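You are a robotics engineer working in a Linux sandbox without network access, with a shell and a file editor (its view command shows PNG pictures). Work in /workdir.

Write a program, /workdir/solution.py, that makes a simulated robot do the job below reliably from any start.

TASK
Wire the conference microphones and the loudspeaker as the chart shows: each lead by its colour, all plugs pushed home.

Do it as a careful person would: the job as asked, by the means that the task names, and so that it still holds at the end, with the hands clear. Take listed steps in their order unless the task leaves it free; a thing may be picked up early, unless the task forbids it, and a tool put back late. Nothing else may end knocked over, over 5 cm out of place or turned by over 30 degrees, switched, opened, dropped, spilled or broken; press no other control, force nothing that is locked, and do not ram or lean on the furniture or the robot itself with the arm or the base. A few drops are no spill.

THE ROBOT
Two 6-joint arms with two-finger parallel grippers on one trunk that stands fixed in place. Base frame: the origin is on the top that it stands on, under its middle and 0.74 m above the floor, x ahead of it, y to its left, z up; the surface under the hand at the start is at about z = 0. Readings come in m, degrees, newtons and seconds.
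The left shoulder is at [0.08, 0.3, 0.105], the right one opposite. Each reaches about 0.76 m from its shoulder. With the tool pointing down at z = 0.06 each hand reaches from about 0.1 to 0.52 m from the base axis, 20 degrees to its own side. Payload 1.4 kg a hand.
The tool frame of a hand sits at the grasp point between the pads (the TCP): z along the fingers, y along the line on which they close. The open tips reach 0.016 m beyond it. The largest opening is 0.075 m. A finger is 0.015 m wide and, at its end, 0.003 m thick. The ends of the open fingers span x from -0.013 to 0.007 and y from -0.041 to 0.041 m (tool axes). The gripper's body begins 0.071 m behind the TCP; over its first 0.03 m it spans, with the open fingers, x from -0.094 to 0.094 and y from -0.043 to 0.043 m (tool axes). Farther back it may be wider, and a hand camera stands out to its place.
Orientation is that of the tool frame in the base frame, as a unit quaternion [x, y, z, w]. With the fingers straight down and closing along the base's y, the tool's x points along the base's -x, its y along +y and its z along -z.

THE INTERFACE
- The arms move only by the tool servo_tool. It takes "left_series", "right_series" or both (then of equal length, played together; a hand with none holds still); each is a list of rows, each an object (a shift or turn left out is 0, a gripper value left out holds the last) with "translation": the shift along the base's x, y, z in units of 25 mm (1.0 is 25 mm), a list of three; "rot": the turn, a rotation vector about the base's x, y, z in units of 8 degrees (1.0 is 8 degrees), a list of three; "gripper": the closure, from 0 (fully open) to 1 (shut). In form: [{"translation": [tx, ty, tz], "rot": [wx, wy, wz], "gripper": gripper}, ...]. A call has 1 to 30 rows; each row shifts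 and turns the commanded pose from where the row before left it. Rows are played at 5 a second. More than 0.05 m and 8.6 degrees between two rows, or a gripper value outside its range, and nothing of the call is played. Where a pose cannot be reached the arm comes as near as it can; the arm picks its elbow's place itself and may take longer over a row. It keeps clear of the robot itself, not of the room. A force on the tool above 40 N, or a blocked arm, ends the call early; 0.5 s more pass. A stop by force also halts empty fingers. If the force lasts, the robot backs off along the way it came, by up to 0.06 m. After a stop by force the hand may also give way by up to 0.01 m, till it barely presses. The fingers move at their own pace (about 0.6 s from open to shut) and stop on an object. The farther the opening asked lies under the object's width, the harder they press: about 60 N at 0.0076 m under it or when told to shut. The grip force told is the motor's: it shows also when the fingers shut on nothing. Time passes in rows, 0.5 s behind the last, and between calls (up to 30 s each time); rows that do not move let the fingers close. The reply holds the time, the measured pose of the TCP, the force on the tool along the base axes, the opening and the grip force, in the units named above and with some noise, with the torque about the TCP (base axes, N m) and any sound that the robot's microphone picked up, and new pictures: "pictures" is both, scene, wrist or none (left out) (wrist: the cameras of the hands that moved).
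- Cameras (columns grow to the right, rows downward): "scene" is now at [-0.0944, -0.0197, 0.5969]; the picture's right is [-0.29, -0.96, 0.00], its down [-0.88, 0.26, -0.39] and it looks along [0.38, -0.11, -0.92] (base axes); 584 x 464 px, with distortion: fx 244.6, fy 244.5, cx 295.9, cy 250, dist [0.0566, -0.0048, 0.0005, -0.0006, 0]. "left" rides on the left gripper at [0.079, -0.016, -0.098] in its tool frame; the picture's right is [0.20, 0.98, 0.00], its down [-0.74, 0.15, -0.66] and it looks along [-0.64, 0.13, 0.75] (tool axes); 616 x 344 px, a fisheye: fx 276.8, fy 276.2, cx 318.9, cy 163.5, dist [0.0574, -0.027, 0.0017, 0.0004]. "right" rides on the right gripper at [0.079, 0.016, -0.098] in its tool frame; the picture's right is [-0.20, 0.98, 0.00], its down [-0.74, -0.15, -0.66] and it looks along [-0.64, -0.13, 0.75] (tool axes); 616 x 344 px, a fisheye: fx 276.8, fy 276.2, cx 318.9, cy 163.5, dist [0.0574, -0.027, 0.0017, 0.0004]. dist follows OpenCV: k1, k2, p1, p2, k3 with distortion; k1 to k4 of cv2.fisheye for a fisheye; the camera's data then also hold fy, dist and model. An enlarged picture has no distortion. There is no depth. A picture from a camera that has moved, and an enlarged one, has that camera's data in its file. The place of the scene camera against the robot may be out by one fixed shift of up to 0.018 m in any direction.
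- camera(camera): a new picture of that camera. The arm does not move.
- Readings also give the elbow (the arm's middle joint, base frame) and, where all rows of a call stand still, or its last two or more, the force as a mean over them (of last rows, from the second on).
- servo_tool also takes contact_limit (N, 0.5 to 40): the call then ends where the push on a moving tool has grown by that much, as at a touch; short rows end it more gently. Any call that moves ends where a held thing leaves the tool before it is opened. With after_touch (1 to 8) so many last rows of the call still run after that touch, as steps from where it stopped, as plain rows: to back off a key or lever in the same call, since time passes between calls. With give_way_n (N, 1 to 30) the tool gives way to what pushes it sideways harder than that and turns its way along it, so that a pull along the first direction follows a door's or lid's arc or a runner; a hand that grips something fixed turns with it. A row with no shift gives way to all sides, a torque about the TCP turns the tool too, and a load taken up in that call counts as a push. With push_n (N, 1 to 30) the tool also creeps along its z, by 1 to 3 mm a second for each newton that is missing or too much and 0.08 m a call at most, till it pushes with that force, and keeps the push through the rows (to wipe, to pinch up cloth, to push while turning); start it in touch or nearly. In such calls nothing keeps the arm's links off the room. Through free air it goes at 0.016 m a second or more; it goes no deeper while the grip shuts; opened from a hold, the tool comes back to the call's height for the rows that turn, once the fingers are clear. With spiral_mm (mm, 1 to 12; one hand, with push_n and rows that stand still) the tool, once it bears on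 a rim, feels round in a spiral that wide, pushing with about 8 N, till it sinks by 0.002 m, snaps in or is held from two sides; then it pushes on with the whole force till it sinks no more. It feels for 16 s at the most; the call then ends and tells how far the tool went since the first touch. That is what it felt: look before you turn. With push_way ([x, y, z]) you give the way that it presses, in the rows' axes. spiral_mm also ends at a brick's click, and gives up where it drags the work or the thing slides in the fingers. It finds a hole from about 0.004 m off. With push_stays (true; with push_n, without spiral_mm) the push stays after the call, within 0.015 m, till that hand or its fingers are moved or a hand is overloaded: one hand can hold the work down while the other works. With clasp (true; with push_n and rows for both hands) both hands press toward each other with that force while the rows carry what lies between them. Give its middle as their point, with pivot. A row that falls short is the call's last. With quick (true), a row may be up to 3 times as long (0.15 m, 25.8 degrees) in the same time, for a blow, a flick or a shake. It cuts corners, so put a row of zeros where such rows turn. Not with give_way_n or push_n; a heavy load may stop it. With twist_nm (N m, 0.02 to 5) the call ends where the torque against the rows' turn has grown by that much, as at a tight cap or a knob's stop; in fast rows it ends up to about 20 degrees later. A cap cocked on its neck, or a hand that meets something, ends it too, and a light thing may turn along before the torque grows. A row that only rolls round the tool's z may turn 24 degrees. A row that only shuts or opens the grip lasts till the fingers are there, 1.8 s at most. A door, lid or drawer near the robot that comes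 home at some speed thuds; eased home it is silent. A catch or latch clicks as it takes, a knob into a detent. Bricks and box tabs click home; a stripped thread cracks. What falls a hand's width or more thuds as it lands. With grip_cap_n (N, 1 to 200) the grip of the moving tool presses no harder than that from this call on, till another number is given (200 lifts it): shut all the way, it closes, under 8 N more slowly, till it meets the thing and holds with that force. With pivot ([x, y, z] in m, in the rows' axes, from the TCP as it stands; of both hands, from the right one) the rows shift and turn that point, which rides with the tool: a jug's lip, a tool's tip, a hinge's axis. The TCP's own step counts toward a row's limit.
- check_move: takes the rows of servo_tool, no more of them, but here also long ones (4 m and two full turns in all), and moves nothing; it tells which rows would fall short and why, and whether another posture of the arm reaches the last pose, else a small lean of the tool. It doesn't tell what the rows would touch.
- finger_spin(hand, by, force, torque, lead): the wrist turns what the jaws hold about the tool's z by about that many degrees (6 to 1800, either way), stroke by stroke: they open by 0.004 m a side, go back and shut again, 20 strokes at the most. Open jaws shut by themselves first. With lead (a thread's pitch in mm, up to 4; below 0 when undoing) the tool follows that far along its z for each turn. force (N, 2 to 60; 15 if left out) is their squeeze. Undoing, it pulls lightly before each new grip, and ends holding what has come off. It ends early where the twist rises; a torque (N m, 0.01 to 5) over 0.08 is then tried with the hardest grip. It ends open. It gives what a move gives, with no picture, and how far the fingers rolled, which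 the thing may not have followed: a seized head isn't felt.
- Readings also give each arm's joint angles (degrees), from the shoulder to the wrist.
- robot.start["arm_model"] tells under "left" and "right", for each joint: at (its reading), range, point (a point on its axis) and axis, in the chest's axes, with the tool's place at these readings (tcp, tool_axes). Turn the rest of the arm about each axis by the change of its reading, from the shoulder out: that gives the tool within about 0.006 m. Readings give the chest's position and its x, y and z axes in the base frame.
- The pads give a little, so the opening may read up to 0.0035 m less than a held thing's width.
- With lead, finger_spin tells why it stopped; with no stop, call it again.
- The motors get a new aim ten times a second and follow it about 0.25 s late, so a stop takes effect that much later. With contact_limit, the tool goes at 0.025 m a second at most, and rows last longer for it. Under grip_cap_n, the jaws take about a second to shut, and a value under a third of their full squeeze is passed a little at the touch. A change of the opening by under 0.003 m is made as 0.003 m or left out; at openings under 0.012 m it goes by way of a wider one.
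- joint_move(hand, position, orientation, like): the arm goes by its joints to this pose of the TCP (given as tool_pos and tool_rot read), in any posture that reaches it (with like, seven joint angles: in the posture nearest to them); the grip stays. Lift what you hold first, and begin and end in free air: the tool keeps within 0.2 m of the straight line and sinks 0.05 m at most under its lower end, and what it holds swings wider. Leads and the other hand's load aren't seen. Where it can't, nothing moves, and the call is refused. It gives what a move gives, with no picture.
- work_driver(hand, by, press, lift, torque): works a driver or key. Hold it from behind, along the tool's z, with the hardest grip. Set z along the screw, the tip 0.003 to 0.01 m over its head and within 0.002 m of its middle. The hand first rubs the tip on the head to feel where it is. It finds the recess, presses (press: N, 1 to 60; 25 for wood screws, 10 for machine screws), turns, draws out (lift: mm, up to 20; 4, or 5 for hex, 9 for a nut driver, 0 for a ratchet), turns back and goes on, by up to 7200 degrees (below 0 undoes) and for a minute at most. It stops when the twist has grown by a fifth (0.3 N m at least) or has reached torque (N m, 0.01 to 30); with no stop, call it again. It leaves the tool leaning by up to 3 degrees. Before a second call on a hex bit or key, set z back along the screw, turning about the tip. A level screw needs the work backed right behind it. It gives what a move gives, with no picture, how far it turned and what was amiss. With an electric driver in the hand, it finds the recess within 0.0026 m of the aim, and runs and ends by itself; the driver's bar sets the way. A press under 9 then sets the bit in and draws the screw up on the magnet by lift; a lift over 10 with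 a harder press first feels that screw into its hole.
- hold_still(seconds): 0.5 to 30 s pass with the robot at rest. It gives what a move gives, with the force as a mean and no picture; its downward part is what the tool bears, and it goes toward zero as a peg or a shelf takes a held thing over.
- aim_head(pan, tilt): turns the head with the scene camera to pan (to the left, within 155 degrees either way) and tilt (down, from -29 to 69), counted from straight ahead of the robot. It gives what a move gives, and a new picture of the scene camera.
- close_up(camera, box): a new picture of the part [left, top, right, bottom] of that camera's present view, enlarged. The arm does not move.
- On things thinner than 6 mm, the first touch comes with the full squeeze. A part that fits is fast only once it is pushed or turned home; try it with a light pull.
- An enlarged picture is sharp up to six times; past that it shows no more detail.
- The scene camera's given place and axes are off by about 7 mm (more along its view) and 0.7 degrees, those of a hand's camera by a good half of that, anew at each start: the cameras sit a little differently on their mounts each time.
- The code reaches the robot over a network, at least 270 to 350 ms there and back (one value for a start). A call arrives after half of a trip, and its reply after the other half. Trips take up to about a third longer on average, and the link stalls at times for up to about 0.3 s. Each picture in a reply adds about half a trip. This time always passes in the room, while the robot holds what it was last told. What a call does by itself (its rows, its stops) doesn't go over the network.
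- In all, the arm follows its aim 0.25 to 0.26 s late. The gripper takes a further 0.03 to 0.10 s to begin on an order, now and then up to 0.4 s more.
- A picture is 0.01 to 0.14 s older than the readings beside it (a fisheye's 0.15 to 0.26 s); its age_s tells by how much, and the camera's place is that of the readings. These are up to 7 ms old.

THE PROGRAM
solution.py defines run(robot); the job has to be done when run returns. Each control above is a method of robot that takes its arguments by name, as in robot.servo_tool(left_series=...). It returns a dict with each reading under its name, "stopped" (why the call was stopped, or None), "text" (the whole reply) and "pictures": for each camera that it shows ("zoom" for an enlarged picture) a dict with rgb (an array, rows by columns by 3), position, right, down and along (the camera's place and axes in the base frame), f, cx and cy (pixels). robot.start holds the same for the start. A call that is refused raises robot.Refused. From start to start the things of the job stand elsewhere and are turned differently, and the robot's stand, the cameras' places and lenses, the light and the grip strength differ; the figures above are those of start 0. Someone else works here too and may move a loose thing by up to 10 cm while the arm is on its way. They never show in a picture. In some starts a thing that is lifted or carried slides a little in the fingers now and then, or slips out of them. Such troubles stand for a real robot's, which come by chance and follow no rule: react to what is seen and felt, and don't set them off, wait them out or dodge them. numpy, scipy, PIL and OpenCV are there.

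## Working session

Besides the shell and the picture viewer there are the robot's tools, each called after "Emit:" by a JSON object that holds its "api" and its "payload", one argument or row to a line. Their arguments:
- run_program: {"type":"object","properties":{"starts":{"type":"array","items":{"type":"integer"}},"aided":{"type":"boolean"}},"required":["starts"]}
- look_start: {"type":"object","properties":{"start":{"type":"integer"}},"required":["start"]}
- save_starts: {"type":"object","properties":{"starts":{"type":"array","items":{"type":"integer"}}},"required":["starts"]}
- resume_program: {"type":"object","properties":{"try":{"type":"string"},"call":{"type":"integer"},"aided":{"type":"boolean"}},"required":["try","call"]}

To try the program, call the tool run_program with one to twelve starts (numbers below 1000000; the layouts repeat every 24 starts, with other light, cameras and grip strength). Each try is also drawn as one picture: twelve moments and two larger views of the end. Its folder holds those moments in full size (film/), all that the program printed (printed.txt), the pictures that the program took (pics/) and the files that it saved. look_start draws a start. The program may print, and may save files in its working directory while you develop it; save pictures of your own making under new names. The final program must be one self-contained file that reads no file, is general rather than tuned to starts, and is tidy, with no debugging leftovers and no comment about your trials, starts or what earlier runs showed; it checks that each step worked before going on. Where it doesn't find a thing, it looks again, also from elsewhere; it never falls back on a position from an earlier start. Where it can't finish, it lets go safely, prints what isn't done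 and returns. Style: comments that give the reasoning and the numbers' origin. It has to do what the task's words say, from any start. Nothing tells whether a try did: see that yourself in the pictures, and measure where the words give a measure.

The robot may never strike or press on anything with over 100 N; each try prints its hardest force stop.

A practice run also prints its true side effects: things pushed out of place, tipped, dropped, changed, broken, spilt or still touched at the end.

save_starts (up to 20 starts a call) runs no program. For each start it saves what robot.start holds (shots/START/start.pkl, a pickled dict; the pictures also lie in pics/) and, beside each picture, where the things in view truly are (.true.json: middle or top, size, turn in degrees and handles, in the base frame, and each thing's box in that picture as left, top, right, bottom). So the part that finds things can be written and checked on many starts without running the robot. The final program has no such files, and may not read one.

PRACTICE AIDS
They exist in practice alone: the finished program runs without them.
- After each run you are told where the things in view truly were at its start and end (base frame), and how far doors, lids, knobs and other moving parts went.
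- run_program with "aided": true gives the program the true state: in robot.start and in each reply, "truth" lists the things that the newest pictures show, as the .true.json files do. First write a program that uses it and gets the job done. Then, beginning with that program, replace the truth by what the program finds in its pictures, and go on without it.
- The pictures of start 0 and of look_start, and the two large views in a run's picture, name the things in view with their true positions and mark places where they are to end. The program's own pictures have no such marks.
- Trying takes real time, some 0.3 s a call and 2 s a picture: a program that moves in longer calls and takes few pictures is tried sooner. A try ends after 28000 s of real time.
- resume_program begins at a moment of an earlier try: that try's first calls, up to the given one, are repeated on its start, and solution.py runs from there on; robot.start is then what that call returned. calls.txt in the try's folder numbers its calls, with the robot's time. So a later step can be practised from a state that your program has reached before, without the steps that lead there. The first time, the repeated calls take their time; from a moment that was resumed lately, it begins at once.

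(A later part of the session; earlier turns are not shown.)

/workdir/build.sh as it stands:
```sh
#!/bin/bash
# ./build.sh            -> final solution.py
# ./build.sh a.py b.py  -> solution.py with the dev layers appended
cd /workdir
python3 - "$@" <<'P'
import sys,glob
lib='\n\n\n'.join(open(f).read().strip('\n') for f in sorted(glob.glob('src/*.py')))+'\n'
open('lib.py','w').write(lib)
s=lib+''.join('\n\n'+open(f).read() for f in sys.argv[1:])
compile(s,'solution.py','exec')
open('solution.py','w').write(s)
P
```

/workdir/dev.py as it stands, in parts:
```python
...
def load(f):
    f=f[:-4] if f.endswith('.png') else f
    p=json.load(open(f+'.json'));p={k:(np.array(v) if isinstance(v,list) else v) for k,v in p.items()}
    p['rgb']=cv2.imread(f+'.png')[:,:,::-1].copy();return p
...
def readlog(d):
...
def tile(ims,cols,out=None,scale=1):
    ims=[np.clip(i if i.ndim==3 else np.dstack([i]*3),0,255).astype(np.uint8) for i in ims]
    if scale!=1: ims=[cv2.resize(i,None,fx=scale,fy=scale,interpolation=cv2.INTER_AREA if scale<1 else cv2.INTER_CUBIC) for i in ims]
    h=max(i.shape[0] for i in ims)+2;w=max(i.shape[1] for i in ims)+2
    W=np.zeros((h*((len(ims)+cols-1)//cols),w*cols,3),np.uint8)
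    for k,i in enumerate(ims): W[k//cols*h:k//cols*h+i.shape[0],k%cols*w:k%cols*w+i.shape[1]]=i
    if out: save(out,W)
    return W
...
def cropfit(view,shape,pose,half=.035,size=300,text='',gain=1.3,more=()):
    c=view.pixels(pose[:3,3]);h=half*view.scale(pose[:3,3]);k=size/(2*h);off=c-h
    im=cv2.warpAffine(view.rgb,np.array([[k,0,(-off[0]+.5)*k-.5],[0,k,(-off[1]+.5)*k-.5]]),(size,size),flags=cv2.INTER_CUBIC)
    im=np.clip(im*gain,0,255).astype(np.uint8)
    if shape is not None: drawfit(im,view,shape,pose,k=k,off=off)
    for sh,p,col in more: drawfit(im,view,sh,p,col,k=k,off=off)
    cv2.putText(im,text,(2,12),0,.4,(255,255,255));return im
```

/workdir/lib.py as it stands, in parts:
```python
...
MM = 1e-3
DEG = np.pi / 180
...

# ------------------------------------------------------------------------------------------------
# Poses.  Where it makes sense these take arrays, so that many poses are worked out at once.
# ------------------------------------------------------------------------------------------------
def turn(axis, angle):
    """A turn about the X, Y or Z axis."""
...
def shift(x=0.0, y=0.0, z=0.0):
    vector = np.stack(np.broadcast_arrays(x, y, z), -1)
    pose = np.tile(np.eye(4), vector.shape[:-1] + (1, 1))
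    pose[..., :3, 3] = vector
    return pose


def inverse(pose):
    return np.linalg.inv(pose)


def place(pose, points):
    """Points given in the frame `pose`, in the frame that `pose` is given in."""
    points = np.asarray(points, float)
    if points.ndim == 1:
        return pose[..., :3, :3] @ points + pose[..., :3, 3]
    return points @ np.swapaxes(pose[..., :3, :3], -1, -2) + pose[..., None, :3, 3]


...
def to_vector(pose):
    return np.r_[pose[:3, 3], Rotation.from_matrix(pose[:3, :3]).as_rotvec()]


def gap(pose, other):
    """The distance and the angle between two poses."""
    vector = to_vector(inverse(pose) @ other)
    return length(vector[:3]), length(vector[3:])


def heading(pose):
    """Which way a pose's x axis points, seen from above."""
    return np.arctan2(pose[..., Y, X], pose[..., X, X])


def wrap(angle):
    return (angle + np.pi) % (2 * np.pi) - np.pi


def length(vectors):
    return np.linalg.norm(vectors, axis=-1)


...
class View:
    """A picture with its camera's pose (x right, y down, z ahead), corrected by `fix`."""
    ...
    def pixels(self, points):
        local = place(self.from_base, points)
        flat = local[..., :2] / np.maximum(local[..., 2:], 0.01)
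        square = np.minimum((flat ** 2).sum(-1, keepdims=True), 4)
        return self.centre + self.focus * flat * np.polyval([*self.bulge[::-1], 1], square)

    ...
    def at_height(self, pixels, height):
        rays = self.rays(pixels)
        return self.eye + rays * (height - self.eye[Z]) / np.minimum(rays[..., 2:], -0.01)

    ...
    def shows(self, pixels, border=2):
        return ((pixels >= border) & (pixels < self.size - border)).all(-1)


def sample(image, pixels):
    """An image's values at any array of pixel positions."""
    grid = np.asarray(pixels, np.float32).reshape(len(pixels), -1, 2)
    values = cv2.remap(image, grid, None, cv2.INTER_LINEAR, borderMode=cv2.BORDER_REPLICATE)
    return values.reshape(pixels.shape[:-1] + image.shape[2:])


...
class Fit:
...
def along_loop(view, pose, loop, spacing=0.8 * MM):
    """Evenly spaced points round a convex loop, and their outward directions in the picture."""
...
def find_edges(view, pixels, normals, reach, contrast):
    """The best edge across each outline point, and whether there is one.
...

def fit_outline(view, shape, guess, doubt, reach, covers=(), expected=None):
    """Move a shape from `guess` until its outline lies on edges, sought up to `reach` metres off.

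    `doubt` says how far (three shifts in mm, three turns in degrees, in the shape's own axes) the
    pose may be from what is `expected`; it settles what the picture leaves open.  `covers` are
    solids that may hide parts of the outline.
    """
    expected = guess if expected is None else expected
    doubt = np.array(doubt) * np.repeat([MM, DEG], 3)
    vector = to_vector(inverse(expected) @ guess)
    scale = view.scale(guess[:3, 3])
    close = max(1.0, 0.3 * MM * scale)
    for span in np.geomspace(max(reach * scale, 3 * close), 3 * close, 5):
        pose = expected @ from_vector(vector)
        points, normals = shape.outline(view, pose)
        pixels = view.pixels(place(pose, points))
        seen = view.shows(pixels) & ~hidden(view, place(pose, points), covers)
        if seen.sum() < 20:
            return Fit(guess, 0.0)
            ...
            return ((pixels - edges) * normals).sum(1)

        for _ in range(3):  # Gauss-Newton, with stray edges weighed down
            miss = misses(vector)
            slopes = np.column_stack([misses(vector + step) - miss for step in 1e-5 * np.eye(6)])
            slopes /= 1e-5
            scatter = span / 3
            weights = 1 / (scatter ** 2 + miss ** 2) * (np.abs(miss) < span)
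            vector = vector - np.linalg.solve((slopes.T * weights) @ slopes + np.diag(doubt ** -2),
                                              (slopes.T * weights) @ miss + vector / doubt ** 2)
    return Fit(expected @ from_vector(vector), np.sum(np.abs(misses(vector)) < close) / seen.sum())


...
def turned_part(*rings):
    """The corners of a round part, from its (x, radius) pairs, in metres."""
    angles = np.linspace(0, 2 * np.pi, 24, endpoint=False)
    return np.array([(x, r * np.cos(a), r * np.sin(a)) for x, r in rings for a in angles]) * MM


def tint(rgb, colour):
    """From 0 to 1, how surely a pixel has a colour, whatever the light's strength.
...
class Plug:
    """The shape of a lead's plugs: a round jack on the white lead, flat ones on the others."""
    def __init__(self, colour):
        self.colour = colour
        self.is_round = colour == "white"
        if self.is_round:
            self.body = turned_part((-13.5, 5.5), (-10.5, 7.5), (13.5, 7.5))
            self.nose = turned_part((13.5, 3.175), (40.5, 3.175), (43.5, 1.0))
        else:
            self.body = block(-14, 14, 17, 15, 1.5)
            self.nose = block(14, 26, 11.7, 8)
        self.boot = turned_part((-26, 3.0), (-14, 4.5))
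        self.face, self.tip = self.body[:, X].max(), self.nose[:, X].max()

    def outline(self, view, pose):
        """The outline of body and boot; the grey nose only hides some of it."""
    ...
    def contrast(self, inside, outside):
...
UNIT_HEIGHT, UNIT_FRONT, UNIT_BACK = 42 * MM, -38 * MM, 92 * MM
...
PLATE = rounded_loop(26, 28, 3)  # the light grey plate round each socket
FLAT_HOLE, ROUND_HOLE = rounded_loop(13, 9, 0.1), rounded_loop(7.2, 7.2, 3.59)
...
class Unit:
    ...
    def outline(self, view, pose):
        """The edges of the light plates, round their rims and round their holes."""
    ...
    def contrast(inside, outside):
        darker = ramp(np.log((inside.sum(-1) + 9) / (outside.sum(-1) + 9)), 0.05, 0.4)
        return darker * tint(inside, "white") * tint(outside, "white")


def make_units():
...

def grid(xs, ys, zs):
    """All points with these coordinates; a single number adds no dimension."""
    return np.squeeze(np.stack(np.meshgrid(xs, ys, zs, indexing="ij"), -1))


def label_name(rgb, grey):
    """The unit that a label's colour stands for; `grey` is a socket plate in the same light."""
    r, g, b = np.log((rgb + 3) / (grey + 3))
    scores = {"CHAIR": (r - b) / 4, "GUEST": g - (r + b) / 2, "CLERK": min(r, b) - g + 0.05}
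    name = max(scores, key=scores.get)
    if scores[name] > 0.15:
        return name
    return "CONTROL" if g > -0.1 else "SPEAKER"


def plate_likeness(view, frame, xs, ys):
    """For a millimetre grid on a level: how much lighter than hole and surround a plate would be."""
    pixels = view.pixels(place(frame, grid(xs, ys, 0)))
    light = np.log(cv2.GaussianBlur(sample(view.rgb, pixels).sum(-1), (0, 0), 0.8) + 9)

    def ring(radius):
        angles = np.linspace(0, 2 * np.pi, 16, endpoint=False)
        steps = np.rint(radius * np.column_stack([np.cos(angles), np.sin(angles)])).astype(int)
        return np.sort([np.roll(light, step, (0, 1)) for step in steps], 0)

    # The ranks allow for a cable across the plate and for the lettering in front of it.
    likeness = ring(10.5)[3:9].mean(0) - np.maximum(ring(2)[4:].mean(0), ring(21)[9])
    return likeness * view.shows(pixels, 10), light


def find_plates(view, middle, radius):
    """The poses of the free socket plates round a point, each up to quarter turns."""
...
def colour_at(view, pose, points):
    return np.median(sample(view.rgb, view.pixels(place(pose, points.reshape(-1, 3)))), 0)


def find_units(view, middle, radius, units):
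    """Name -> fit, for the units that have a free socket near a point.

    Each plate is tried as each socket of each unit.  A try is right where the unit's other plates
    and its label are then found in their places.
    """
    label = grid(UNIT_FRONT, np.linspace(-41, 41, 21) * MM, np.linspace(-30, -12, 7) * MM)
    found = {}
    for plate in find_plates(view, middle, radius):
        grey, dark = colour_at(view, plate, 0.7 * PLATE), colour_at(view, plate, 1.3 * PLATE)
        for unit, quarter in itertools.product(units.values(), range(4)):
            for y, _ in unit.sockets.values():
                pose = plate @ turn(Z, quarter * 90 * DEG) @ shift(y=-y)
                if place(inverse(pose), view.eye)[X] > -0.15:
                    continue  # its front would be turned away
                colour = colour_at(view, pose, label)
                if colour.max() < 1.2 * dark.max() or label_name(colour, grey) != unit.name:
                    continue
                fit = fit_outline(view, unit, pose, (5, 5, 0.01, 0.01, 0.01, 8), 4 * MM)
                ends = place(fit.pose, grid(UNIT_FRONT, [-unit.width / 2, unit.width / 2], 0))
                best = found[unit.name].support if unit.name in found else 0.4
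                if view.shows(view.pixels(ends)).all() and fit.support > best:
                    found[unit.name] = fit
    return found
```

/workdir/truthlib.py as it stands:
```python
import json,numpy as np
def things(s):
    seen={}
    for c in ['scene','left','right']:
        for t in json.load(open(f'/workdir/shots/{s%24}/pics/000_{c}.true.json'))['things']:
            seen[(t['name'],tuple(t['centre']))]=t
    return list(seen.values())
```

View /workdir/v/a.png

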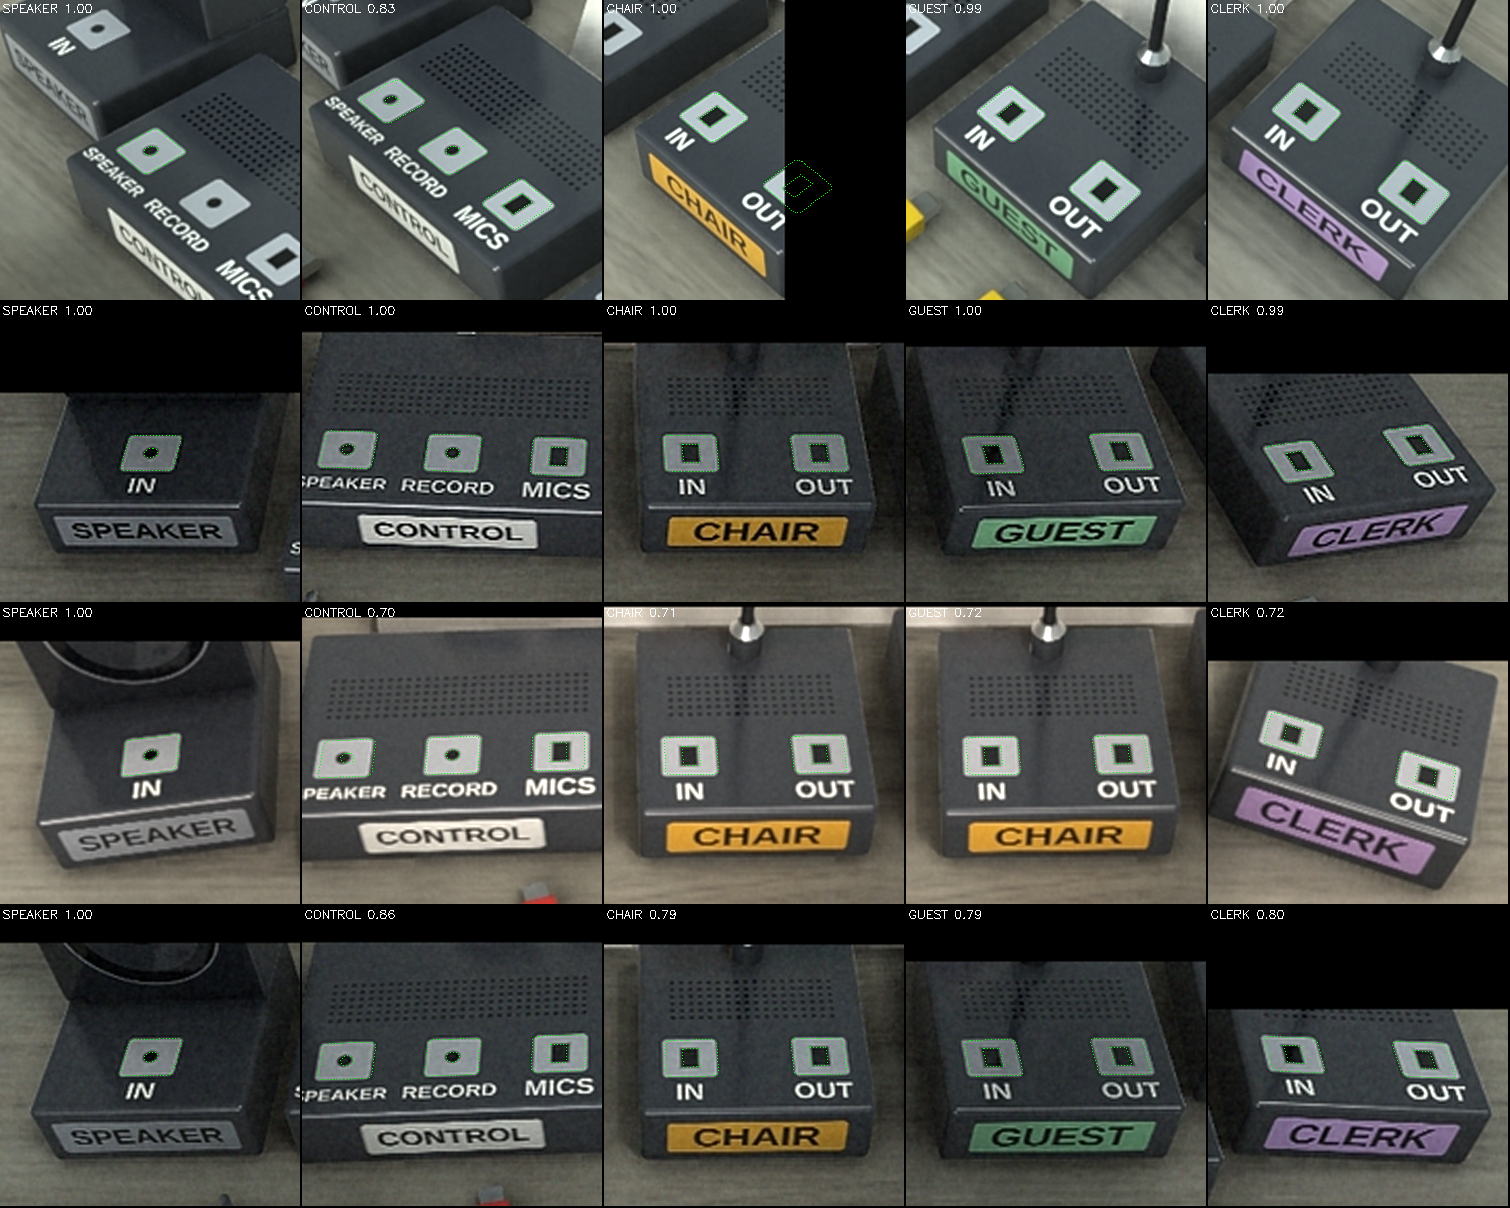

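```bash
cd /workdir; python3 - <<'E'
p='src/50_units.py';s=open(p).read()
a=s.index('def label_name');b=s.index('def plate_likeness')
s=s[:a]+'''LABEL_HUES = {"CHAIR": 38, "GUEST": 135, "CLERK": 285}  # orange, green and purple, in degrees


def label_names(rgb, grey):
    """The units that a label's colour may stand for; `grey` is something grey in the same light."""
    balanced = np.float32([[(rgb + 3) / (grey + 3)]])
    hue, saturation, _ = cv2.cvtColor(balanced, cv2.COLOR_RGB2HSV)[0, 0]
    if saturation < 0.22:
        return ["SPEAKER", "CONTROL"]
    return [name for name, own in LABEL_HUES.items() if abs(hue - own) < 45]


'''+s[b:]
a=s.index('def find_units')
s=s[:a]+'''def sight_units(view, middle, radius, units):
    """(unit, fit) for whatever looks like a unit with a free socket near a point.

    Each plate is tried as each socket of each unit.  A try is right where the unit's other plates
    and its label are then found in their places.
    """
    label = grid(UNIT_FRONT, np.linspace(-41, 41, 21) * MM, np.array([-31, -29, -13, -11]) * MM)
    sightings = []
    for plate in find_plates(view, middle, radius):
        grey, dark = colour_at(view, plate, 0.7 * PLATE), colour_at(view, plate, 1.3 * PLATE)
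        for unit, quarter in itertools.product(units, range(4)):
            for y, _ in unit.sockets.values():
                pose = plate @ turn(Z, quarter * 90 * DEG) @ shift(y=-y)
                corners = grid([UNIT_FRONT, 0.02], [-unit.width / 2, unit.width / 2], [-0.03, 0])
                if (place(inverse(pose), view.eye)[X] > -0.15  # its front would be turned away
                        or not view.shows(view.pixels(place(pose, corners))).all()):
                    continue
                colour = colour_at(view, pose, label)
                if colour.max() > 1.1 * dark.max() and unit.name in label_names(colour, grey):
                    fit = fit_outline(view, unit, pose, (30, 30, 30, 0.01, 0.01, 8), 4 * MM)
                    if fit.support > 0.4:
                        sightings.append((unit, fit))
    return sightings


def best_sightings(sightings):
    """Name -> fit.  Of two that claim one spot, that which explains more plates is right."""
    chosen = {}
    for unit, fit in sorted(sightings, key=lambda s: -s[1].support ** 2 * len(s[0].sockets)):
        if unit.name not in chosen and all(gap(fit.pose, other.pose)[0] > 0.095
                                           for other in chosen.values()):
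            chosen[unit.name] = fit
    return chosen
'''
open(p,'w').write(s)
E
./build.sh; cat > t6.py <<'E'
from dev import *
from lib import *
from truthlib import things
import time
NM={'SPEAKER':'loudspeaker','CONTROL':'control unit','CHAIR':'chair microphone','GUEST':'guest microphone','CLERK':'clerk microphone'}
for d in sorted(glob.glob('runs/01[12]_*')):
    V=[View(load(e['file'])) for e in readlog(d) if e['name']=='close_up'][:6]
    U=make_units();S=[];t=time.time()
    for v,m in zip(V,itertools.product((.25,.52),(-.34,0,.34))): S+=sight_units(v,m,.3,U.values())
    F=best_sightings(S)
    T={t['name']:t for t in things(int(d.split('start')[1]))}
    print(d[9:],'%.1fs'%(time.time()-t),end=' ')
    for n in U:
        if n not in F: print(n,'MISSING',end='; ');continue
        f=F[n]
        if NM[n] in T: print((place(f.pose,[.027,0,0])-[*T[NM[n]]['centre'][:2],.042])*1e3,'%.1f %.2f'%(heading(f.pose)/DEG-T[NM[n]]['yaw']-90,f.support),end='; ')
    print()
E
python3 t6.py
```

```text
start20 4.5s [  4.  -15.7  15. ] -0.8 1.00; [  5.7 -13.9  12.8] -0.4 1.00; [  6.9 -12.8  11.5] -0.4 1.00; CLERK MISSING; 
start0 6.0s [17.3 -5.2  6.6] -0.2 1.00; [16.7 -5.3  7.4] 0.5 1.00; [15.2 -5.2  9.5] -0.0 1.00; CLERK MISSING; 
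start11 6.3s [-13.   -8.9  24. ] 0.9 1.00; [-8.2 -6.7 20.2] 0.4 1.00; [-9.5 -5.7 24.3] 0.2 0.99; CLERK MISSING; 
start15 7.4s [12.9 -6.7 14.4] 0.3 1.00; [15.  -5.8 13.5] 0.7 1.00; [14.6 -5.3 18.2] 0.6 1.00; CLERK MISSING; 
start17 5.4s [-3.6 15.9 11.9] -0.9 1.00; [-3.2 15.7  5. ] -1.0 1.00; [-1.6 14.3  0.9] -0.6 1.00; CLERK MISSING; 
start22 4.6s [-14.1  -3.1   5.8] -0.8 1.00; [-11.7  -0.1   1.5] -0.5 1.00; [-15.5   0.4   5.3] -0.3 1.00; CLERK MISSING; 
start23 4.4s [10.  12.9 19.6] -0.4 1.00; [12.9 14.4 16.9] -0.4 1.00; [14.8 16.3 13.4] -0.9 1.00; CLERK MISSING; 
start3 7.1s [-6.1  3.5 23.7] 0.4 1.00; [-0.9  6.3 18.3] -0.0 1.00; [ 0.4  6.4 16.8] -0.0 1.00; CLERK MISSING; 
start7 6.5s [  5.7 -10.   20.9] -0.2 1.00; [ 7.4 -8.6 20. ] 0.1 1.00; [ 4.4 -7.8 23.5] -0.3 1.00; CLERK MISSING; 
```

```bash
cd /workdir; cat > t7.py <<'E'
from dev import *
from lib import *
import lib
from truthlib import things
NM={'SPEAKER':'loudspeaker','CONTROL':'control unit','CHAIR':'chair microphone','GUEST':'guest microphone','CLERK':'clerk microphone'}
label = grid(UNIT_FRONT, np.linspace(-41, 41, 21) * MM, np.array([-31, -29, -13, -11]) * MM)
for d in sorted(glob.glob('runs/01[12]_*'))[1:7]:
    V=[View(load(e['file'])) for e in readlog(d) if e['name']=='close_up'][:6]
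    U=make_units();v=V[3]
    P=sorted(find_plates(v,(.45,-.34),.2),key=lambda p:p[1,3])[:2]
    dd=P[1][:3,3]-P[0][:3,3];pose=shift(*(P[0][:3,3]+dd/2))@turn(Z,np.arctan2(-dd[0],dd[1]))
    c=colour_at(v,pose,label);g=colour_at(v,P[0],.7*PLATE);print(c,g,cv2.cvtColor(np.float32([[(c+3)/(g+3)]]),cv2.COLOR_RGB2HSV)[0,0]*[1,100,100])
# plate dims
for f,n in (('003','CONTROL'),('004','CHAIR'),('005','GUEST')):
    v=View(load(f'runs/005_start1/pics/{f}_zoom'));U=make_units();u=U[n]
    m=v.at_height(v.size/2,.042);fit=[s for s in sight_units(v,m,.12,[u])][0][1]
    pose=fit.pose;print(n,pose[:3,3]*1e3,fit.support)
    for y,r in u.sockets.values():
        for loop,o in ((PLATE,1),(ROUND_HOLE if r else FLAT_HOLE,-1)):
            P,N=along_loop(v,pose,loop+[0,y,0],.3*MM);E,ok=find_edges(v,v.pixels(place(pose,P)),N*o,3,u.contrast)
            Q=place(inverse(pose),v.at_height(E,pose[2,3]))*1e3;P=P*1e3
            e=[Q[np.abs(P[:,k]-g(P[:,k]))<.06,k].mean() for k in (0,1) for g in (np.min,np.max)]
            print('   centre %.2f %.2f size %.2f %.2f'%((e[0]+e[1])/2,(e[2]+e[3])/2,e[1]-e[0],e[3]-e[2]))
E
python3 t7.py
```

```text
[42.3 44.5 47.6] [101.5 107.5 110.8] [254.8   3.3  44.4]
[115.7 109.3  96.4] [162.6 161.9 161. ] [40.5 15.4 71.7]
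[87.8 89.1 79.6] [123.  130.6 133.1] [43.7 15.8 72. ]
[66.1 67.4 68.2] [157.  158.9 160.5] [193.2   0.9  43.6]
[59.  63.  65.4] [146.9 154.  156.4] [214.7   3.5  42.9]
[73.7 76.7 75.4] [174.4 175.  162.5] [217.7   8.8  47.4]
CONTROL [444.2 129.2  47.2] 1.0
   centre -0.03 55.88 size 26.22 28.11
   centre 0.10 56.06 size 7.49 7.27
   centre -0.03 0.00 size 26.23 28.15
   centre 0.11 0.18 size 7.50 7.22
   centre -0.02 -56.01 size 26.24 28.24
   centre 0.12 -55.89 size 13.06 8.99
CHAIR [443.1 -50.9  52.3] 1.0
   centre -0.03 33.92 size 26.09 28.12
   centre 0.08 34.00 size 12.83 8.92
   centre -0.02 -33.96 size 26.15 28.21
   centre 0.12 -33.96 size 12.98 9.03
GUEST [ 442.6 -199.9   56. ] 1.0
   centre -0.05 33.98 size 26.01 28.11
   centre 0.10 33.93 size 13.00 9.03
   centre -0.03 -33.92 size 26.01 28.20
   centre 0.12 -34.03 size 13.08 9.08
```

```bash
cd /workdir; cat > t7.py <<'E'
from dev import *
from lib import *
import lib
ln=lib.label_names
def l2(c,g):
    h=cv2.cvtColor(np.float32([[(c+3)/(g+3)]]),cv2.COLOR_RGB2HSV)[0,0]*[1,100,100];A.append(h);return ['CLERK']
lib.label_names=l2
for d in sorted(glob.glob('runs/01[12]_*'))[1:5]:
    V=[View(load(e['file'])) for e in readlog(d) if e['name']=='close_up'][:6]
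    U=make_units();v=V[3];A=[]
    print([tuple((p[:2,3]*1e3).astype(int).tolist()) for p in find_plates(v,(.52,-.34),.3)])
    S=sight_units(v,(.52,-.34),.3,[U['CLERK']]);print([(f.pose[:3,3]*1e3,round(f.support,2)) for u,f in S]);print([a for a in A if a[1]>17])
E
python3 t7.py
```

```text
[(404, -130), (404, -109), (407, -257), (407, -74), (408, -272), (408, -132), (443, -286), (443, -141), (443, -74), (457, -216), (460, -285), (459, -141), (459, -72), (469, -450), (468, -444), (473, -378), (485, -446), (649, -163), (649, -149), (649, -87)]
[(array([ 450. , -247.1,   51.7]), np.float64(0.99)), (array([ 453.2, -315.4,   51. ]), np.float64(0.54)), (array([ 450. , -247.1,   51.7]), np.float64(0.99)), (array([ 461.7, -404.8,   53.9]), np.float64(0.49)), (array([ 469.5, -404.8,   52.8]), np.float64(1.0)), (array([ 458.9, -338.4,   51.9]), np.float64(0.6)), (array([ 479.9, -470.6,   54.3]), np.float64(0.5)), (array([ 469.5, -404.8,   52.8]), np.float64(1.0))]
[array([228.8,  17.5, 186.9]), array([266.7,  22. , 229.6]), array([345.1,  29. , 125.2]), array([340.7,  27.3, 116.2]), array([343.5,  27.6, 116.1]), array([ 10. ,  23.8, 160.6]), array([ 12. ,  17.5, 122.8]), array([215. ,  37.3, 161.6]), array([215.8,  36.3, 165.7]), array([36.5, 18.3, 94.1]), array([37.9, 20.5, 61. ]), array([119.2,  21.4, 103.5]), array([41.6, 17.1, 59.2]), array([126.3,  24.8, 106.2]), array([28.1, 19.6, 60.4]), array([296.9,  19.1,  94.6]), array([38.1, 17.7, 52.8]), array([298.2,  18.5,  94.6])]
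[(395, -221), (403, -367), (413, -101), (417, -338), (417, -336), (431, -100), (430, -311), (430, -250), (430, -181), (437, -396), (448, -250), (447, -179), (453, -403), (467, -334), (483, -339), (678, -82), (680, -86), (682, -80), (741, -118), (745, -118)]
[(array([ 446.6, -362.3,    6. ]), np.float64(0.63)), (array([ 437.9, -135.7,   33. ]), np.float64(0.48)), (array([ 442.9, -360.3,   10.2]), np.float64(0.6)), (array([ 481.6, -304.2,    3.4]), np.float64(0.41)), (array([ 434.4, -277.7,   57.5]), np.float64(0.58)), (array([ 426.1, -205.9,   66.6]), np.float64(0.99)), (array([ 426.1, -205.9,   66.6]), np.float64(0.99)), (array([ 412.2, -413.4,   71.3]), np.float64(0.48)), (array([ 445.7, -355.3,   66.7]), np.float64(0.99)), (array([ 445.7, -355.3,   66.7]), np.float64(0.99))]
[array([337.9,  28.2, 156. ]), array([338.4,  27.5, 124.8]), array([339.6,  27.8, 120.7]), array([ 89. ,  28.5, 131.4]), array([ 87.7,  28.4, 117.2]), array([40.3, 17.5, 58.3]), array([ 85.8,  28.3, 122.5]), array([ 92.2,  30.3, 103.8]), array([ 88.1,  28.8, 124. ]), array([ 97.5,  31.9, 107.2]), array([54.1, 28.6, 50. ]), array([ 86.8,  29.8, 125. ]), array([100. ,  29.8,  85.5]), array([33.9, 17.2, 93. ]), array([124.6,  24.9, 100.4]), array([123.2,  25.9, 104.3]), array([294.7,  20.5,  82.2]), array([295.1,  20. ,  85.3])]
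[(405, -82), (414, -219), (414, -204), (415, -234), (441, -90), (445, -373), (444, -340), (446, -370), (446, -312), (449, -179), (450, -247), (458, -90), (467, -177), (467, -247), (484, -395), (501, -396), (506, -326), (649, -82), (776, -102)]
[(array([ 450.5, -205.7,   60.3]), np.float64(0.99)), (array([ 453.1, -274.7,   57.7]), np.float64(0.6)), (array([ 450.5, -205.6,   60.3]), np.float64(0.99)), (array([ 478. , -415.5,   64. ]), np.float64(0.49)), (array([ 484.2, -349.1,   62. ]), np.float64(0.99)), (array([ 484.1, -349.1,   62. ]), np.float64(0.99))]
[array([343.9,  25.6, 151.7]), array([346.3,  25.9, 125.6]), array([344. ,  25.1, 122.3]), array([318.3,  18.8,  81. ]), array([342.8,  26.5, 160.7]), array([342.1,  26.7, 140.9]), array([340.2,  25.9, 141. ]), array([293.8,  21.9,  79.6]), array([336.3,  25.9, 186.8]), array([330.7,  22.1, 129.9]), array([38.1, 18.6, 61.4]), array([ 85.8,  27.2, 126.5]), array([ 84.5,  27.1, 107.4]), array([ 85.1,  25.9, 106.9]), array([ 84.6,  27.9, 185.1]), array([ 83.8,  28.1, 199.5]), array([ 83.8,  27.5, 197.3]), array([ 85.4,  28.9, 115.7]), array([ 84.4,  28.1, 100.8]), array([ 85.4,  29. , 101. ]), array([85.5, 20.3, 79.7]), array([ 86.6,  30.8, 114.7]), array([95.8, 32.8, 76.5]), array([62.9, 17.1, 57. ]), array([39. , 17.4, 69.3]), array([39.1, 18.1, 59.6]), array([35.1, 17.1, 94.2]), array([121.9,  23.2,  95. ]), array([121.8,  23.7,  97.3]), array([290.7,  21.5,  89.5]), array([292.6,  21.7,  90.6])]
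[(386, -117), (405, -313), (407, -469), (408, -465), (409, -403), (419, -244), (422, -312), (423, -467), (420, -169), (420, -163), (425, -400), (421, -102), (436, -169), (437, -100), (522, -450), (525, -450), (528, -452), (658, -562), (658, -566), (659, -567), (662, -568), (666, -566), (677, -576), (718, -165)]
[(array([ 422.2, -438.5,   37.1]), np.float64(0.45)), (array([ 420.3, -277.9,   42.7]), np.float64(0.99)), (array([ 412.6, -207.6,   48.6]), np.float64(0.6)), (array([ 420.3, -277.9,   42.7]), np.float64(0.99)), (array([ 427.4, -436.6,   38.8]), np.float64(0.99)), (array([ 427.4, -436.6,   38.8]), np.float64(0.99)), (array([ 425.9, -134.4,   47.3]), np.float64(0.43)), (array([ 432.6, -133.9,   47.2]), np.float64(1.0)), (array([ 432.6, -133.9,   47.1]), np.float64(1.0))]
[array([116.3,  24.6,  95.7]), array([111.6,  25.1,  79.6]), array([308.8,  18.7,  82.4]), array([45.2, 31.9, 67.5]), array([47.3, 26.9, 70. ]), array([37.3, 17.3, 78.5]), array([39.9, 36.6, 63.2]), array([310.6,  21. ,  88.7]), array([35.6, 37.3, 52.6]), array([ 35.9,  71.5, 122.9]), array([ 36.3,  71.4, 111.3])]
```

```bash
cd /workdir; python3 - <<'E'
p='src/50_units.py';s=open(p).read()
a=s.index('LABEL_HUES');b=s.index('def plate_likeness')
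s=s[:a]+'''def label_names(rgb, grey):
    """The units that a label's colour may stand for; `grey` is something grey in the same light.

    The limits are half of what the orange, the green and the purple label measure.
    """
    r, g, b = np.log((rgb + 3) / (grey + 3))
    greenness = g - (r + b) / 2
    if r - b > 0.6:
        return ["CHAIR"]
    if abs(greenness) > 0.1:
        return ["GUEST" if greenness > 0 else "CLERK"]
    return ["SPEAKER", "CONTROL"]


'''+s[b:]
open(p,'w').write(s)
p='src/40_fit.py';s=open(p).read()
a=s.index('def fit_outline');b=s.index('    scale = view.scale(guess')
s=s[:a]+'''def fit_outline(view, shape, guess, doubt, reach, covers=(), expected=None, axes=np.eye(4)):
    """Move a shape from `guess` until its outline lies on edges, sought up to `reach` metres off.

    `doubt` says how far (three shifts in mm and three turns in degrees, along `axes`) the pose may
    be from what is `expected`; it settles what the picture leaves open.  `covers` are solids that
    may hide parts of the outline.
    """
    expected = guess if expected is None else expected
    leeway = np.kron(np.eye(2), axes[:3, :3].T @ expected[:3, :3])
    leeway /= (np.array(doubt) * np.repeat([MM, DEG], 3))[:, None]
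    prior = leeway.T @ leeway
    vector = to_vector(inverse(expected) @ guess)
'''+s[b:]
s=s.replace("np.diag(doubt ** -2)","prior").replace("vector / doubt ** 2","prior @ vector")
a=s.index('# ------------------------------------------------------------------------------------------------\n# The plugs.')
s=s[:a]+'''def locate(view, shape, guesses, doubt, reach, covers=(), axes=np.eye(4)):
    """The best fit of a shape that is turned like one of the guesses and within `reach` of it.

    Each guess's outline is slid over the picture; the few places where the colours on its two
    sides suit best are then fitted.
    """
    step = 1.5 * MM
    scale = view.scale(guesses[0][:3, 3])
    soft = cv2.GaussianBlur(view.rgb, (0, 0), 0.3 * step * scale)
    steps = np.arange(-round(reach / step), round(reach / step) + 1) * step
    slides = grid(steps, steps, 0)
    starts = []
    for guess in guesses:
        points, normals = (each[::2] for each in shape.outline(view, guess))
        pixels = view.pixels(place(guess, points)) + scale * slides[..., None, :2]
        inside, outside = (sample(soft, pixels + way * step * scale * normals) for way in (-1, 1))
        merit = (shape.contrast(inside, outside) * view.shows(pixels)).mean(-1)
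        peaks = (merit == ndimage.maximum_filter(merit, 5)) & (merit > 0.15)
        starts += [(value, guess, slide) for value, slide in zip(merit[peaks], slides[peaks])]
    fits = [fit_outline(view, shape, shift(*view.pose[:3, :3] @ slide) @ guess, doubt, 2 * step,
                        covers, guess, axes)
            for _, guess, slide in sorted(starts, key=lambda start: -start[0])[:4]]
    return max(fits, key=lambda fit: fit.support, default=Fit(guesses[0], 0.0))


'''+s[a:]
s+='''

def lead_mask(view, colour, scale):
    """The pixels that have a lead's colour; `scale` is the view's pixels to the metre."""
    rgb = cv2.GaussianBlur(view.rgb, (0, 0), 1.0)
    mask = tint(rgb, colour) > 0.5
    if colour == "white":  # a white lead is some 1.5 times as light as the table round it
        light = rgb.mean(-1).astype(np.uint8)
        mask &= light > 1.2 * cv2.medianBlur(light, min(int(0.04 * scale), 120) * 2 + 1)
    return mask


def plug_spots(view, colour, scale):
    """The pixels at the middles of patches of a lead's colour that are too thick for its cable."""
    depth = cv2.distanceTransform(lead_mask(view, colour, scale).astype(np.uint8), cv2.DIST_L2, 5)
    labels, count = ndimage.label(depth > 4 * MM * scale)
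    spots = [ndimage.center_of_mass(depth ** 2, labels, label)[::-1]
             for label in range(1, count + 1) if np.sum(labels == label) < (0.04 * scale) ** 2]
    return np.reshape(spots, (-1, 2))


def fit_loose_plug(view, plug, middle):
    """The pose of a plug that lies at a point, whichever way it is turned."""
    yaws = turn(Z, np.arange(0, 360, 15) * DEG)
    return locate(view, plug, shift(*middle) @ yaws, (20, 20, 1, 3, 3, 15), 4 * MM)
'''
open(p,'w').write(s)
p='src/50_units.py';s=open(p).read()
a=s.index('def grid(');b=s.index('def label_names')
g=s[a:b];s=s[:a]+s[b:];open(p,'w').write(s)
open('src/00_head.py','a').write('\n\n'+g.rstrip()+'\n')
E
./build.sh; python3 t6.py | grep -c MISS; cat > t7.py <<'E'
from dev import *
from lib import *
from truthlib import things
import time
ims=[]
for d in sorted(glob.glob('runs/01[12]_*')):
    V=[View(load(e['file']),shift(z=-.014)) for e in readlog(d) if e['name']=='close_up'][:6]
    t0=time.time();print(d[9:],end=' ')
    for t in things(int(d.split('start')[1])):
        if 'plug' not in t['name']: continue
        c=t['name'].split()[0];P=np.array(t['centre']);v=min(V,key=lambda v:np.abs(v.pixels(P)/v.size-.5).max())
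        S=v.at_height(plug_spots(v,c,v.scale(P)),.0075)
        if not len(S) or length(S-P).min()>.035: print(c,'MISSED',end='; ');ims.append(cropfit(v,None,shift(*P),.05,150));continue
        f=fit_loose_plug(v,Plug(c),S[length(S-P).argmin()]);e=wrap(heading(f.pose)-(t['yaw']+90)*DEG)/DEG
        print(c[0],len(S),'%.2f %.0f'%(f.support,e),end='; ')
        if f.support<.85 or abs(e)>4: ims.append(cropfit(v,Plug(c),f.pose,.04,180,'%.2f'%f.support))
    print('%.1fs'%(time.time()-t0))
tile(ims,8,'v/a.png')
E
python3 t7.py
```

```text
0
start20 w 46 0.88 3; w 53 0.92 2; r 3 0.92 -2; r 4 0.55 -1; b 2 0.90 -3; b 3 0.48 -1; y 4 0.97 -0; y 6 0.61 0; 1.0s
start0 w 18 0.95 0; w 28 0.95 -0; r 2 1.00 1; r 3 0.93 2; b 2 0.76 -2; b 2 0.95 -0; y 6 0.97 -1; y 6 0.89 -1; 0.9s
start11 w 27 0.94 0; w 27 0.88 0; r 2 1.00 1; r 2 1.00 0; b 2 0.67 -1; b 2 0.95 1; y 4 0.84 -2; y 4 0.62 -2; 0.9s
start15 w 27 0.93 1; w 38 0.98 0; r 2 0.98 2; r 2 0.98 1; b 4 0.48 3; b 3 0.95 -0; y 5 0.99 -0; y 4 0.97 -0; 0.9s
start17 w 20 0.97 -1; w 39 0.97 -1; r 2 0.95 1; r 4 0.97 1; b 2 0.97 0; b 4 0.99 -0; y 9 0.69 0; y 9 0.77 0; 0.9s
start22 w 30 0.95 0; w 30 0.97 -2; r 2 0.95 -0; r 2 0.97 1; b 2 0.92 -1; b 2 0.91 0; y 5 0.83 -1; y 5 0.81 176; 0.9s
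start23 w 46 0.97 -1; w 50 0.94 -1; r 4 0.95 -0; r 3 0.88 -0; b 2 0.94 -1; b 2 0.96 -1; y 2 0.88 0; y 2 0.89 -1; 0.9s
start3 w 20 0.94 -0; w 36 0.95 -1; r 2 1.00 -0; r 2 0.93 -1; b 2 0.83 -2; b 2 0.88 0; y 5 0.85 1; y 5 0.90 -1; 0.9s
start7 w 22 0.95 -1; w 35 0.91 -1; r 2 0.98 1; r 2 0.97 -1; b 2 1.00 -0; b 2 0.93 -1; y 5 0.96 0; y 5 0.51 -1; 0.7s
```

View /workdir/v/a.png

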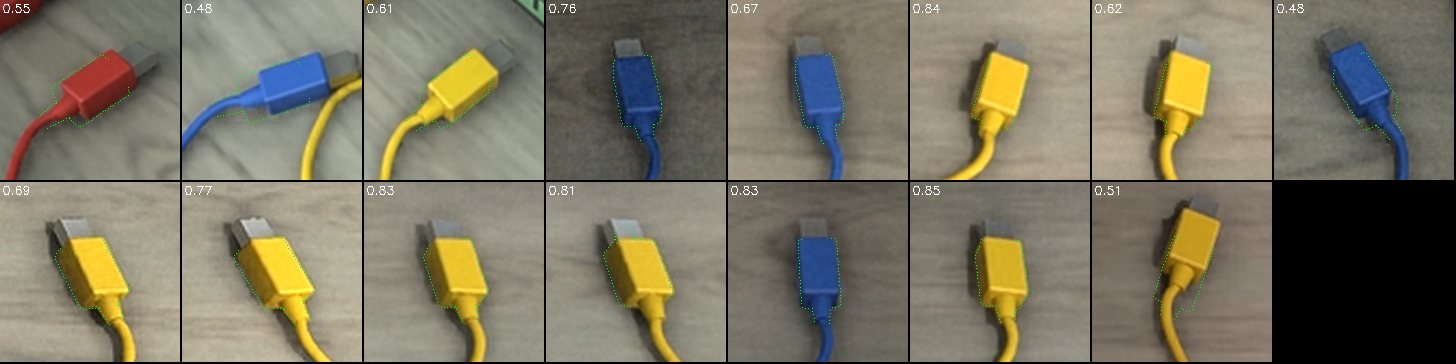

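```bash
cd /workdir; cat > t8.py <<'E'
from dev import *
from lib import *
fix=shift(-.007,0,-.009)
ims=[];DATA={'flat':[],'round':[]}
def add(v,c,z,doubt):
    for s in plug_spots(v,c,v.scale(v.at_height(v.size/2,0))):
        P=v.at_height(s,z)
        if not v.shows(s,45): continue
        pl=Plug(c);f=fit_loose_plug(v,pl,P)
        f=fit_outline(v,pl,f.pose,doubt,3*MM)
        if f.support>.55:
            ims.append(cropfit(v,pl,f.pose,.03,300,'%.2f z%.1f'%(f.support,f.pose[2,3]*1e3)));DATA['round' if c=='white' else 'flat'].append((v,pl,f.pose,doubt))
for n,cs in (('004',['blue']),('005',['yellow']),('006',['red']),('007',['white'])):
    for c in cs: add(View(load(f'runs/005_start1/pics/{n}_zoom'),fix),c,.0075,(20,20,1,1,1,10))
add(View(load('runs/011_start20/pics/015_zoom')),'yellow',.0075,(30,30,30,6,6,10))
add(View(load('runs/011_start20/pics/037_zoom')),'yellow',.0075,(30,30,30,6,6,10))
tile(ims,5,'v/a.png')
for kind,D in DATA.items():
  for v,pl,pose,doubt in D:
    P,N=pl.outline(v,pose);px=v.pixels(place(pose,P));E,ok=find_edges(v,px,N,int(2e-3*v.scale(pose[:3,3])),pl.contrast)
    e=((E-px)*N).sum(1)/v.scale(pose[:3,3])*1e3;x=P[:,0]*1e3
    print(kind,' '.join('%d:%.2f'%(a,e[ok&(x>=a)&(x<b)].mean()) for a,b in ((-26,-23),(-23,-20),(-20,-17),(-17,-14.1),(-14.1,-12),(-12,-8),(-8,0),(0,12),(12,15)) if (ok&(x>=a)&(x<b)).any()))
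E
python3 t8.py
```

```text
flat -26:0.01 -23:-0.02 -20:0.12 -14:-0.05 -12:-0.11 -8:-0.21 0:-0.14 12:-0.28
flat -26:-0.33 -23:0.05 -20:0.24 -17:0.39 -14:0.02 -12:-0.10 -8:-0.08 0:-0.09 12:0.10
flat -26:-0.08 -23:0.02 -20:0.15 -14:-0.13 -12:-0.12 -8:-0.13 0:-0.12 12:-0.10
flat -26:-0.00 -23:0.06 -20:0.15 -14:-0.08 -12:-0.03 -8:-0.02 0:-0.05 12:-0.16
flat -26:-0.07 -23:0.08 -20:0.25 -14:0.06 -12:0.03 -8:0.03 0:0.01 12:-0.02
flat -26:0.14 -23:0.18 -20:0.32 -14:0.00 -12:0.01 -8:0.03 0:-0.01 12:-0.02
flat -26:-0.84 -23:-0.19 -20:0.03 -17:0.46 -14:-0.02 -12:0.36 -8:0.03 0:0.03 12:0.05
round -26:-0.53 -23:-0.07 -20:0.15 -17:0.36 -14:1.00 -12:0.20 -8:-0.09 0:-0.11 12:0.20
round -26:-0.34 -23:0.10 -20:0.29 -17:0.29 -14:1.18 -12:0.25 -8:-0.06 0:-0.07 12:0.01
round -26:-0.29 -23:-0.26 -20:-0.05 -17:0.14 -14:0.08 -12:-0.01 -8:-0.08 0:-0.09 12:1.05
```

View /workdir/v/a.png

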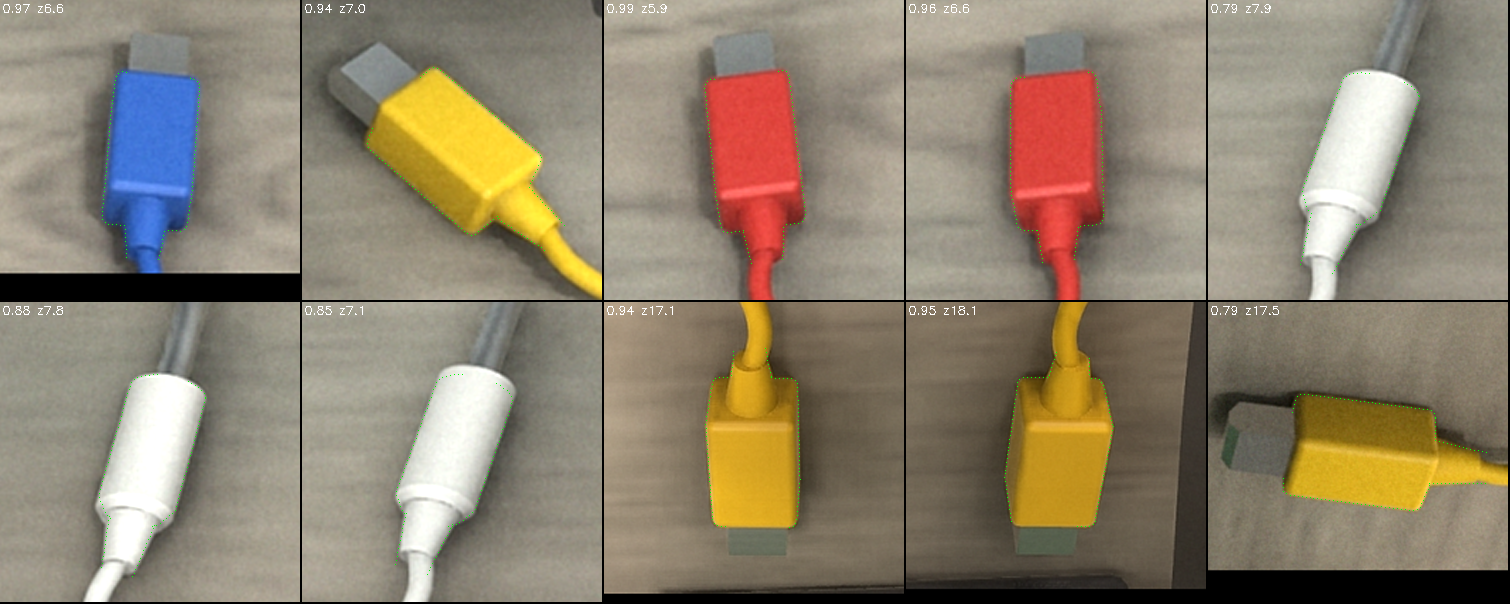

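```bash
cd /workdir; python3 - <<'E'
p='src/40_fit.py';s=open(p).read()
s=s.replace("turned_part((-13.5, 5.5), (-10.5, 7.5), (13.5, 7.5))","turned_part((-14, 5.5), (-12, 7.45), (14, 7.45))")
s=s.replace("turned_part((13.5, 3.175), (40.5, 3.175), (43.5, 1.0))","turned_part((14, 3.175), (41, 3.175), (44, 1.0))")
s=s.replace("turned_part((-26, 3.0), (-14, 4.5))","turned_part((-25.7, 3.0), (-14, 4.9))")
open(p,'w').write(s)
E
./build.sh; python3 - <<'E'
from dev import *
from lib import *
import lib
fo=lib.fit_outline
def f2(v,s,g,*a,**k):
    f=fo(v,s,g,*a,**k);print(v.pixels(g[:3,3]),heading(g)/DEG,v.pixels(f.pose[:3,3]),to_vector(f.pose)*[1e3,1e3,1e3,57,57,57],f.support);return f
lib.fit_outline=f2
V=[View(load(e['file']),shift(z=-.014)) for e in readlog('runs/012_start15') if e['name']=='close_up'][:6]
for P in ([.263,-.046,.008],[.294,-.111,.008]):
    P=np.array(P);c='blue'
    v=min(V,key=lambda v:np.abs(v.pixels(P)/v.size-.5).max());sp=plug_spots(v,c,v.scale(P));S=v.at_height(sp,.0075);print(sp,S*1e3,v.scale(P))
    fit_loose_plug(v,Plug(c),S[length(S-P).argmin()])
E
```

```text
[[412.2 177.6]
 [421.  191. ]
 [348.4 205.6]
 [357.  221. ]] [[ 310.4 -119.7    7.5]
 [ 295.  -126.5    7.5]
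 [ 278.9  -54.7    7.5]
 [ 262.3  -61.9    7.5]] 1053.7682287155374
[352.3 216.3] 180.0 [352.3 214.9] [ 268.8  -57.8    7.5    0.7   -8.3 -173.5] 0.36507936507936506
[361.7 216.3] -120.00000000000001 [361.4 217. ] [ 266.6  -66.3    7.5    0.7    0.1 -127.1] 0.23529411764705882
[355.4 216.3] 29.999999999999996 [349.2 208.4] [275.9 -55.2   7.4  -0.9   1.1  27.9] 0.49230769230769234
[352.3 221. ] 0.0 [354.1 222.2] [261.  -59.1   7.5  -2.8  -0.4   7.3] 0.265625
[[412.3 177.6]
 [422.  192. ]
 [348.5 205.7]] [[ 310.4 -119.7    7.5]
 [ 293.9 -127.4    7.5]
 [ 278.8  -54.7    7.5]] 1023.2933559004155
[417.4 190.5] 180.0 [416.4 189. ] [ 297.4 -122.3    7.5   -1.5    1.2  177.9] 0.39655172413793105
[417.4 187.4] 29.999999999999996 [411.4 177.2] [ 310.9 -118.8    7.5   -1.5    0.4   25.6] 0.953125
[417.4 187.4] 14.999999999999998 [411.5 177.2] [ 310.8 -118.9    7.4   -1.7    1.2   25. ] 0.9365079365079365
[417.4 193.5] 0.0 [416.3 190.4] [ 295.7 -122.     7.5   -0.9   -0.6    1.7] 0.32786885245901637
```

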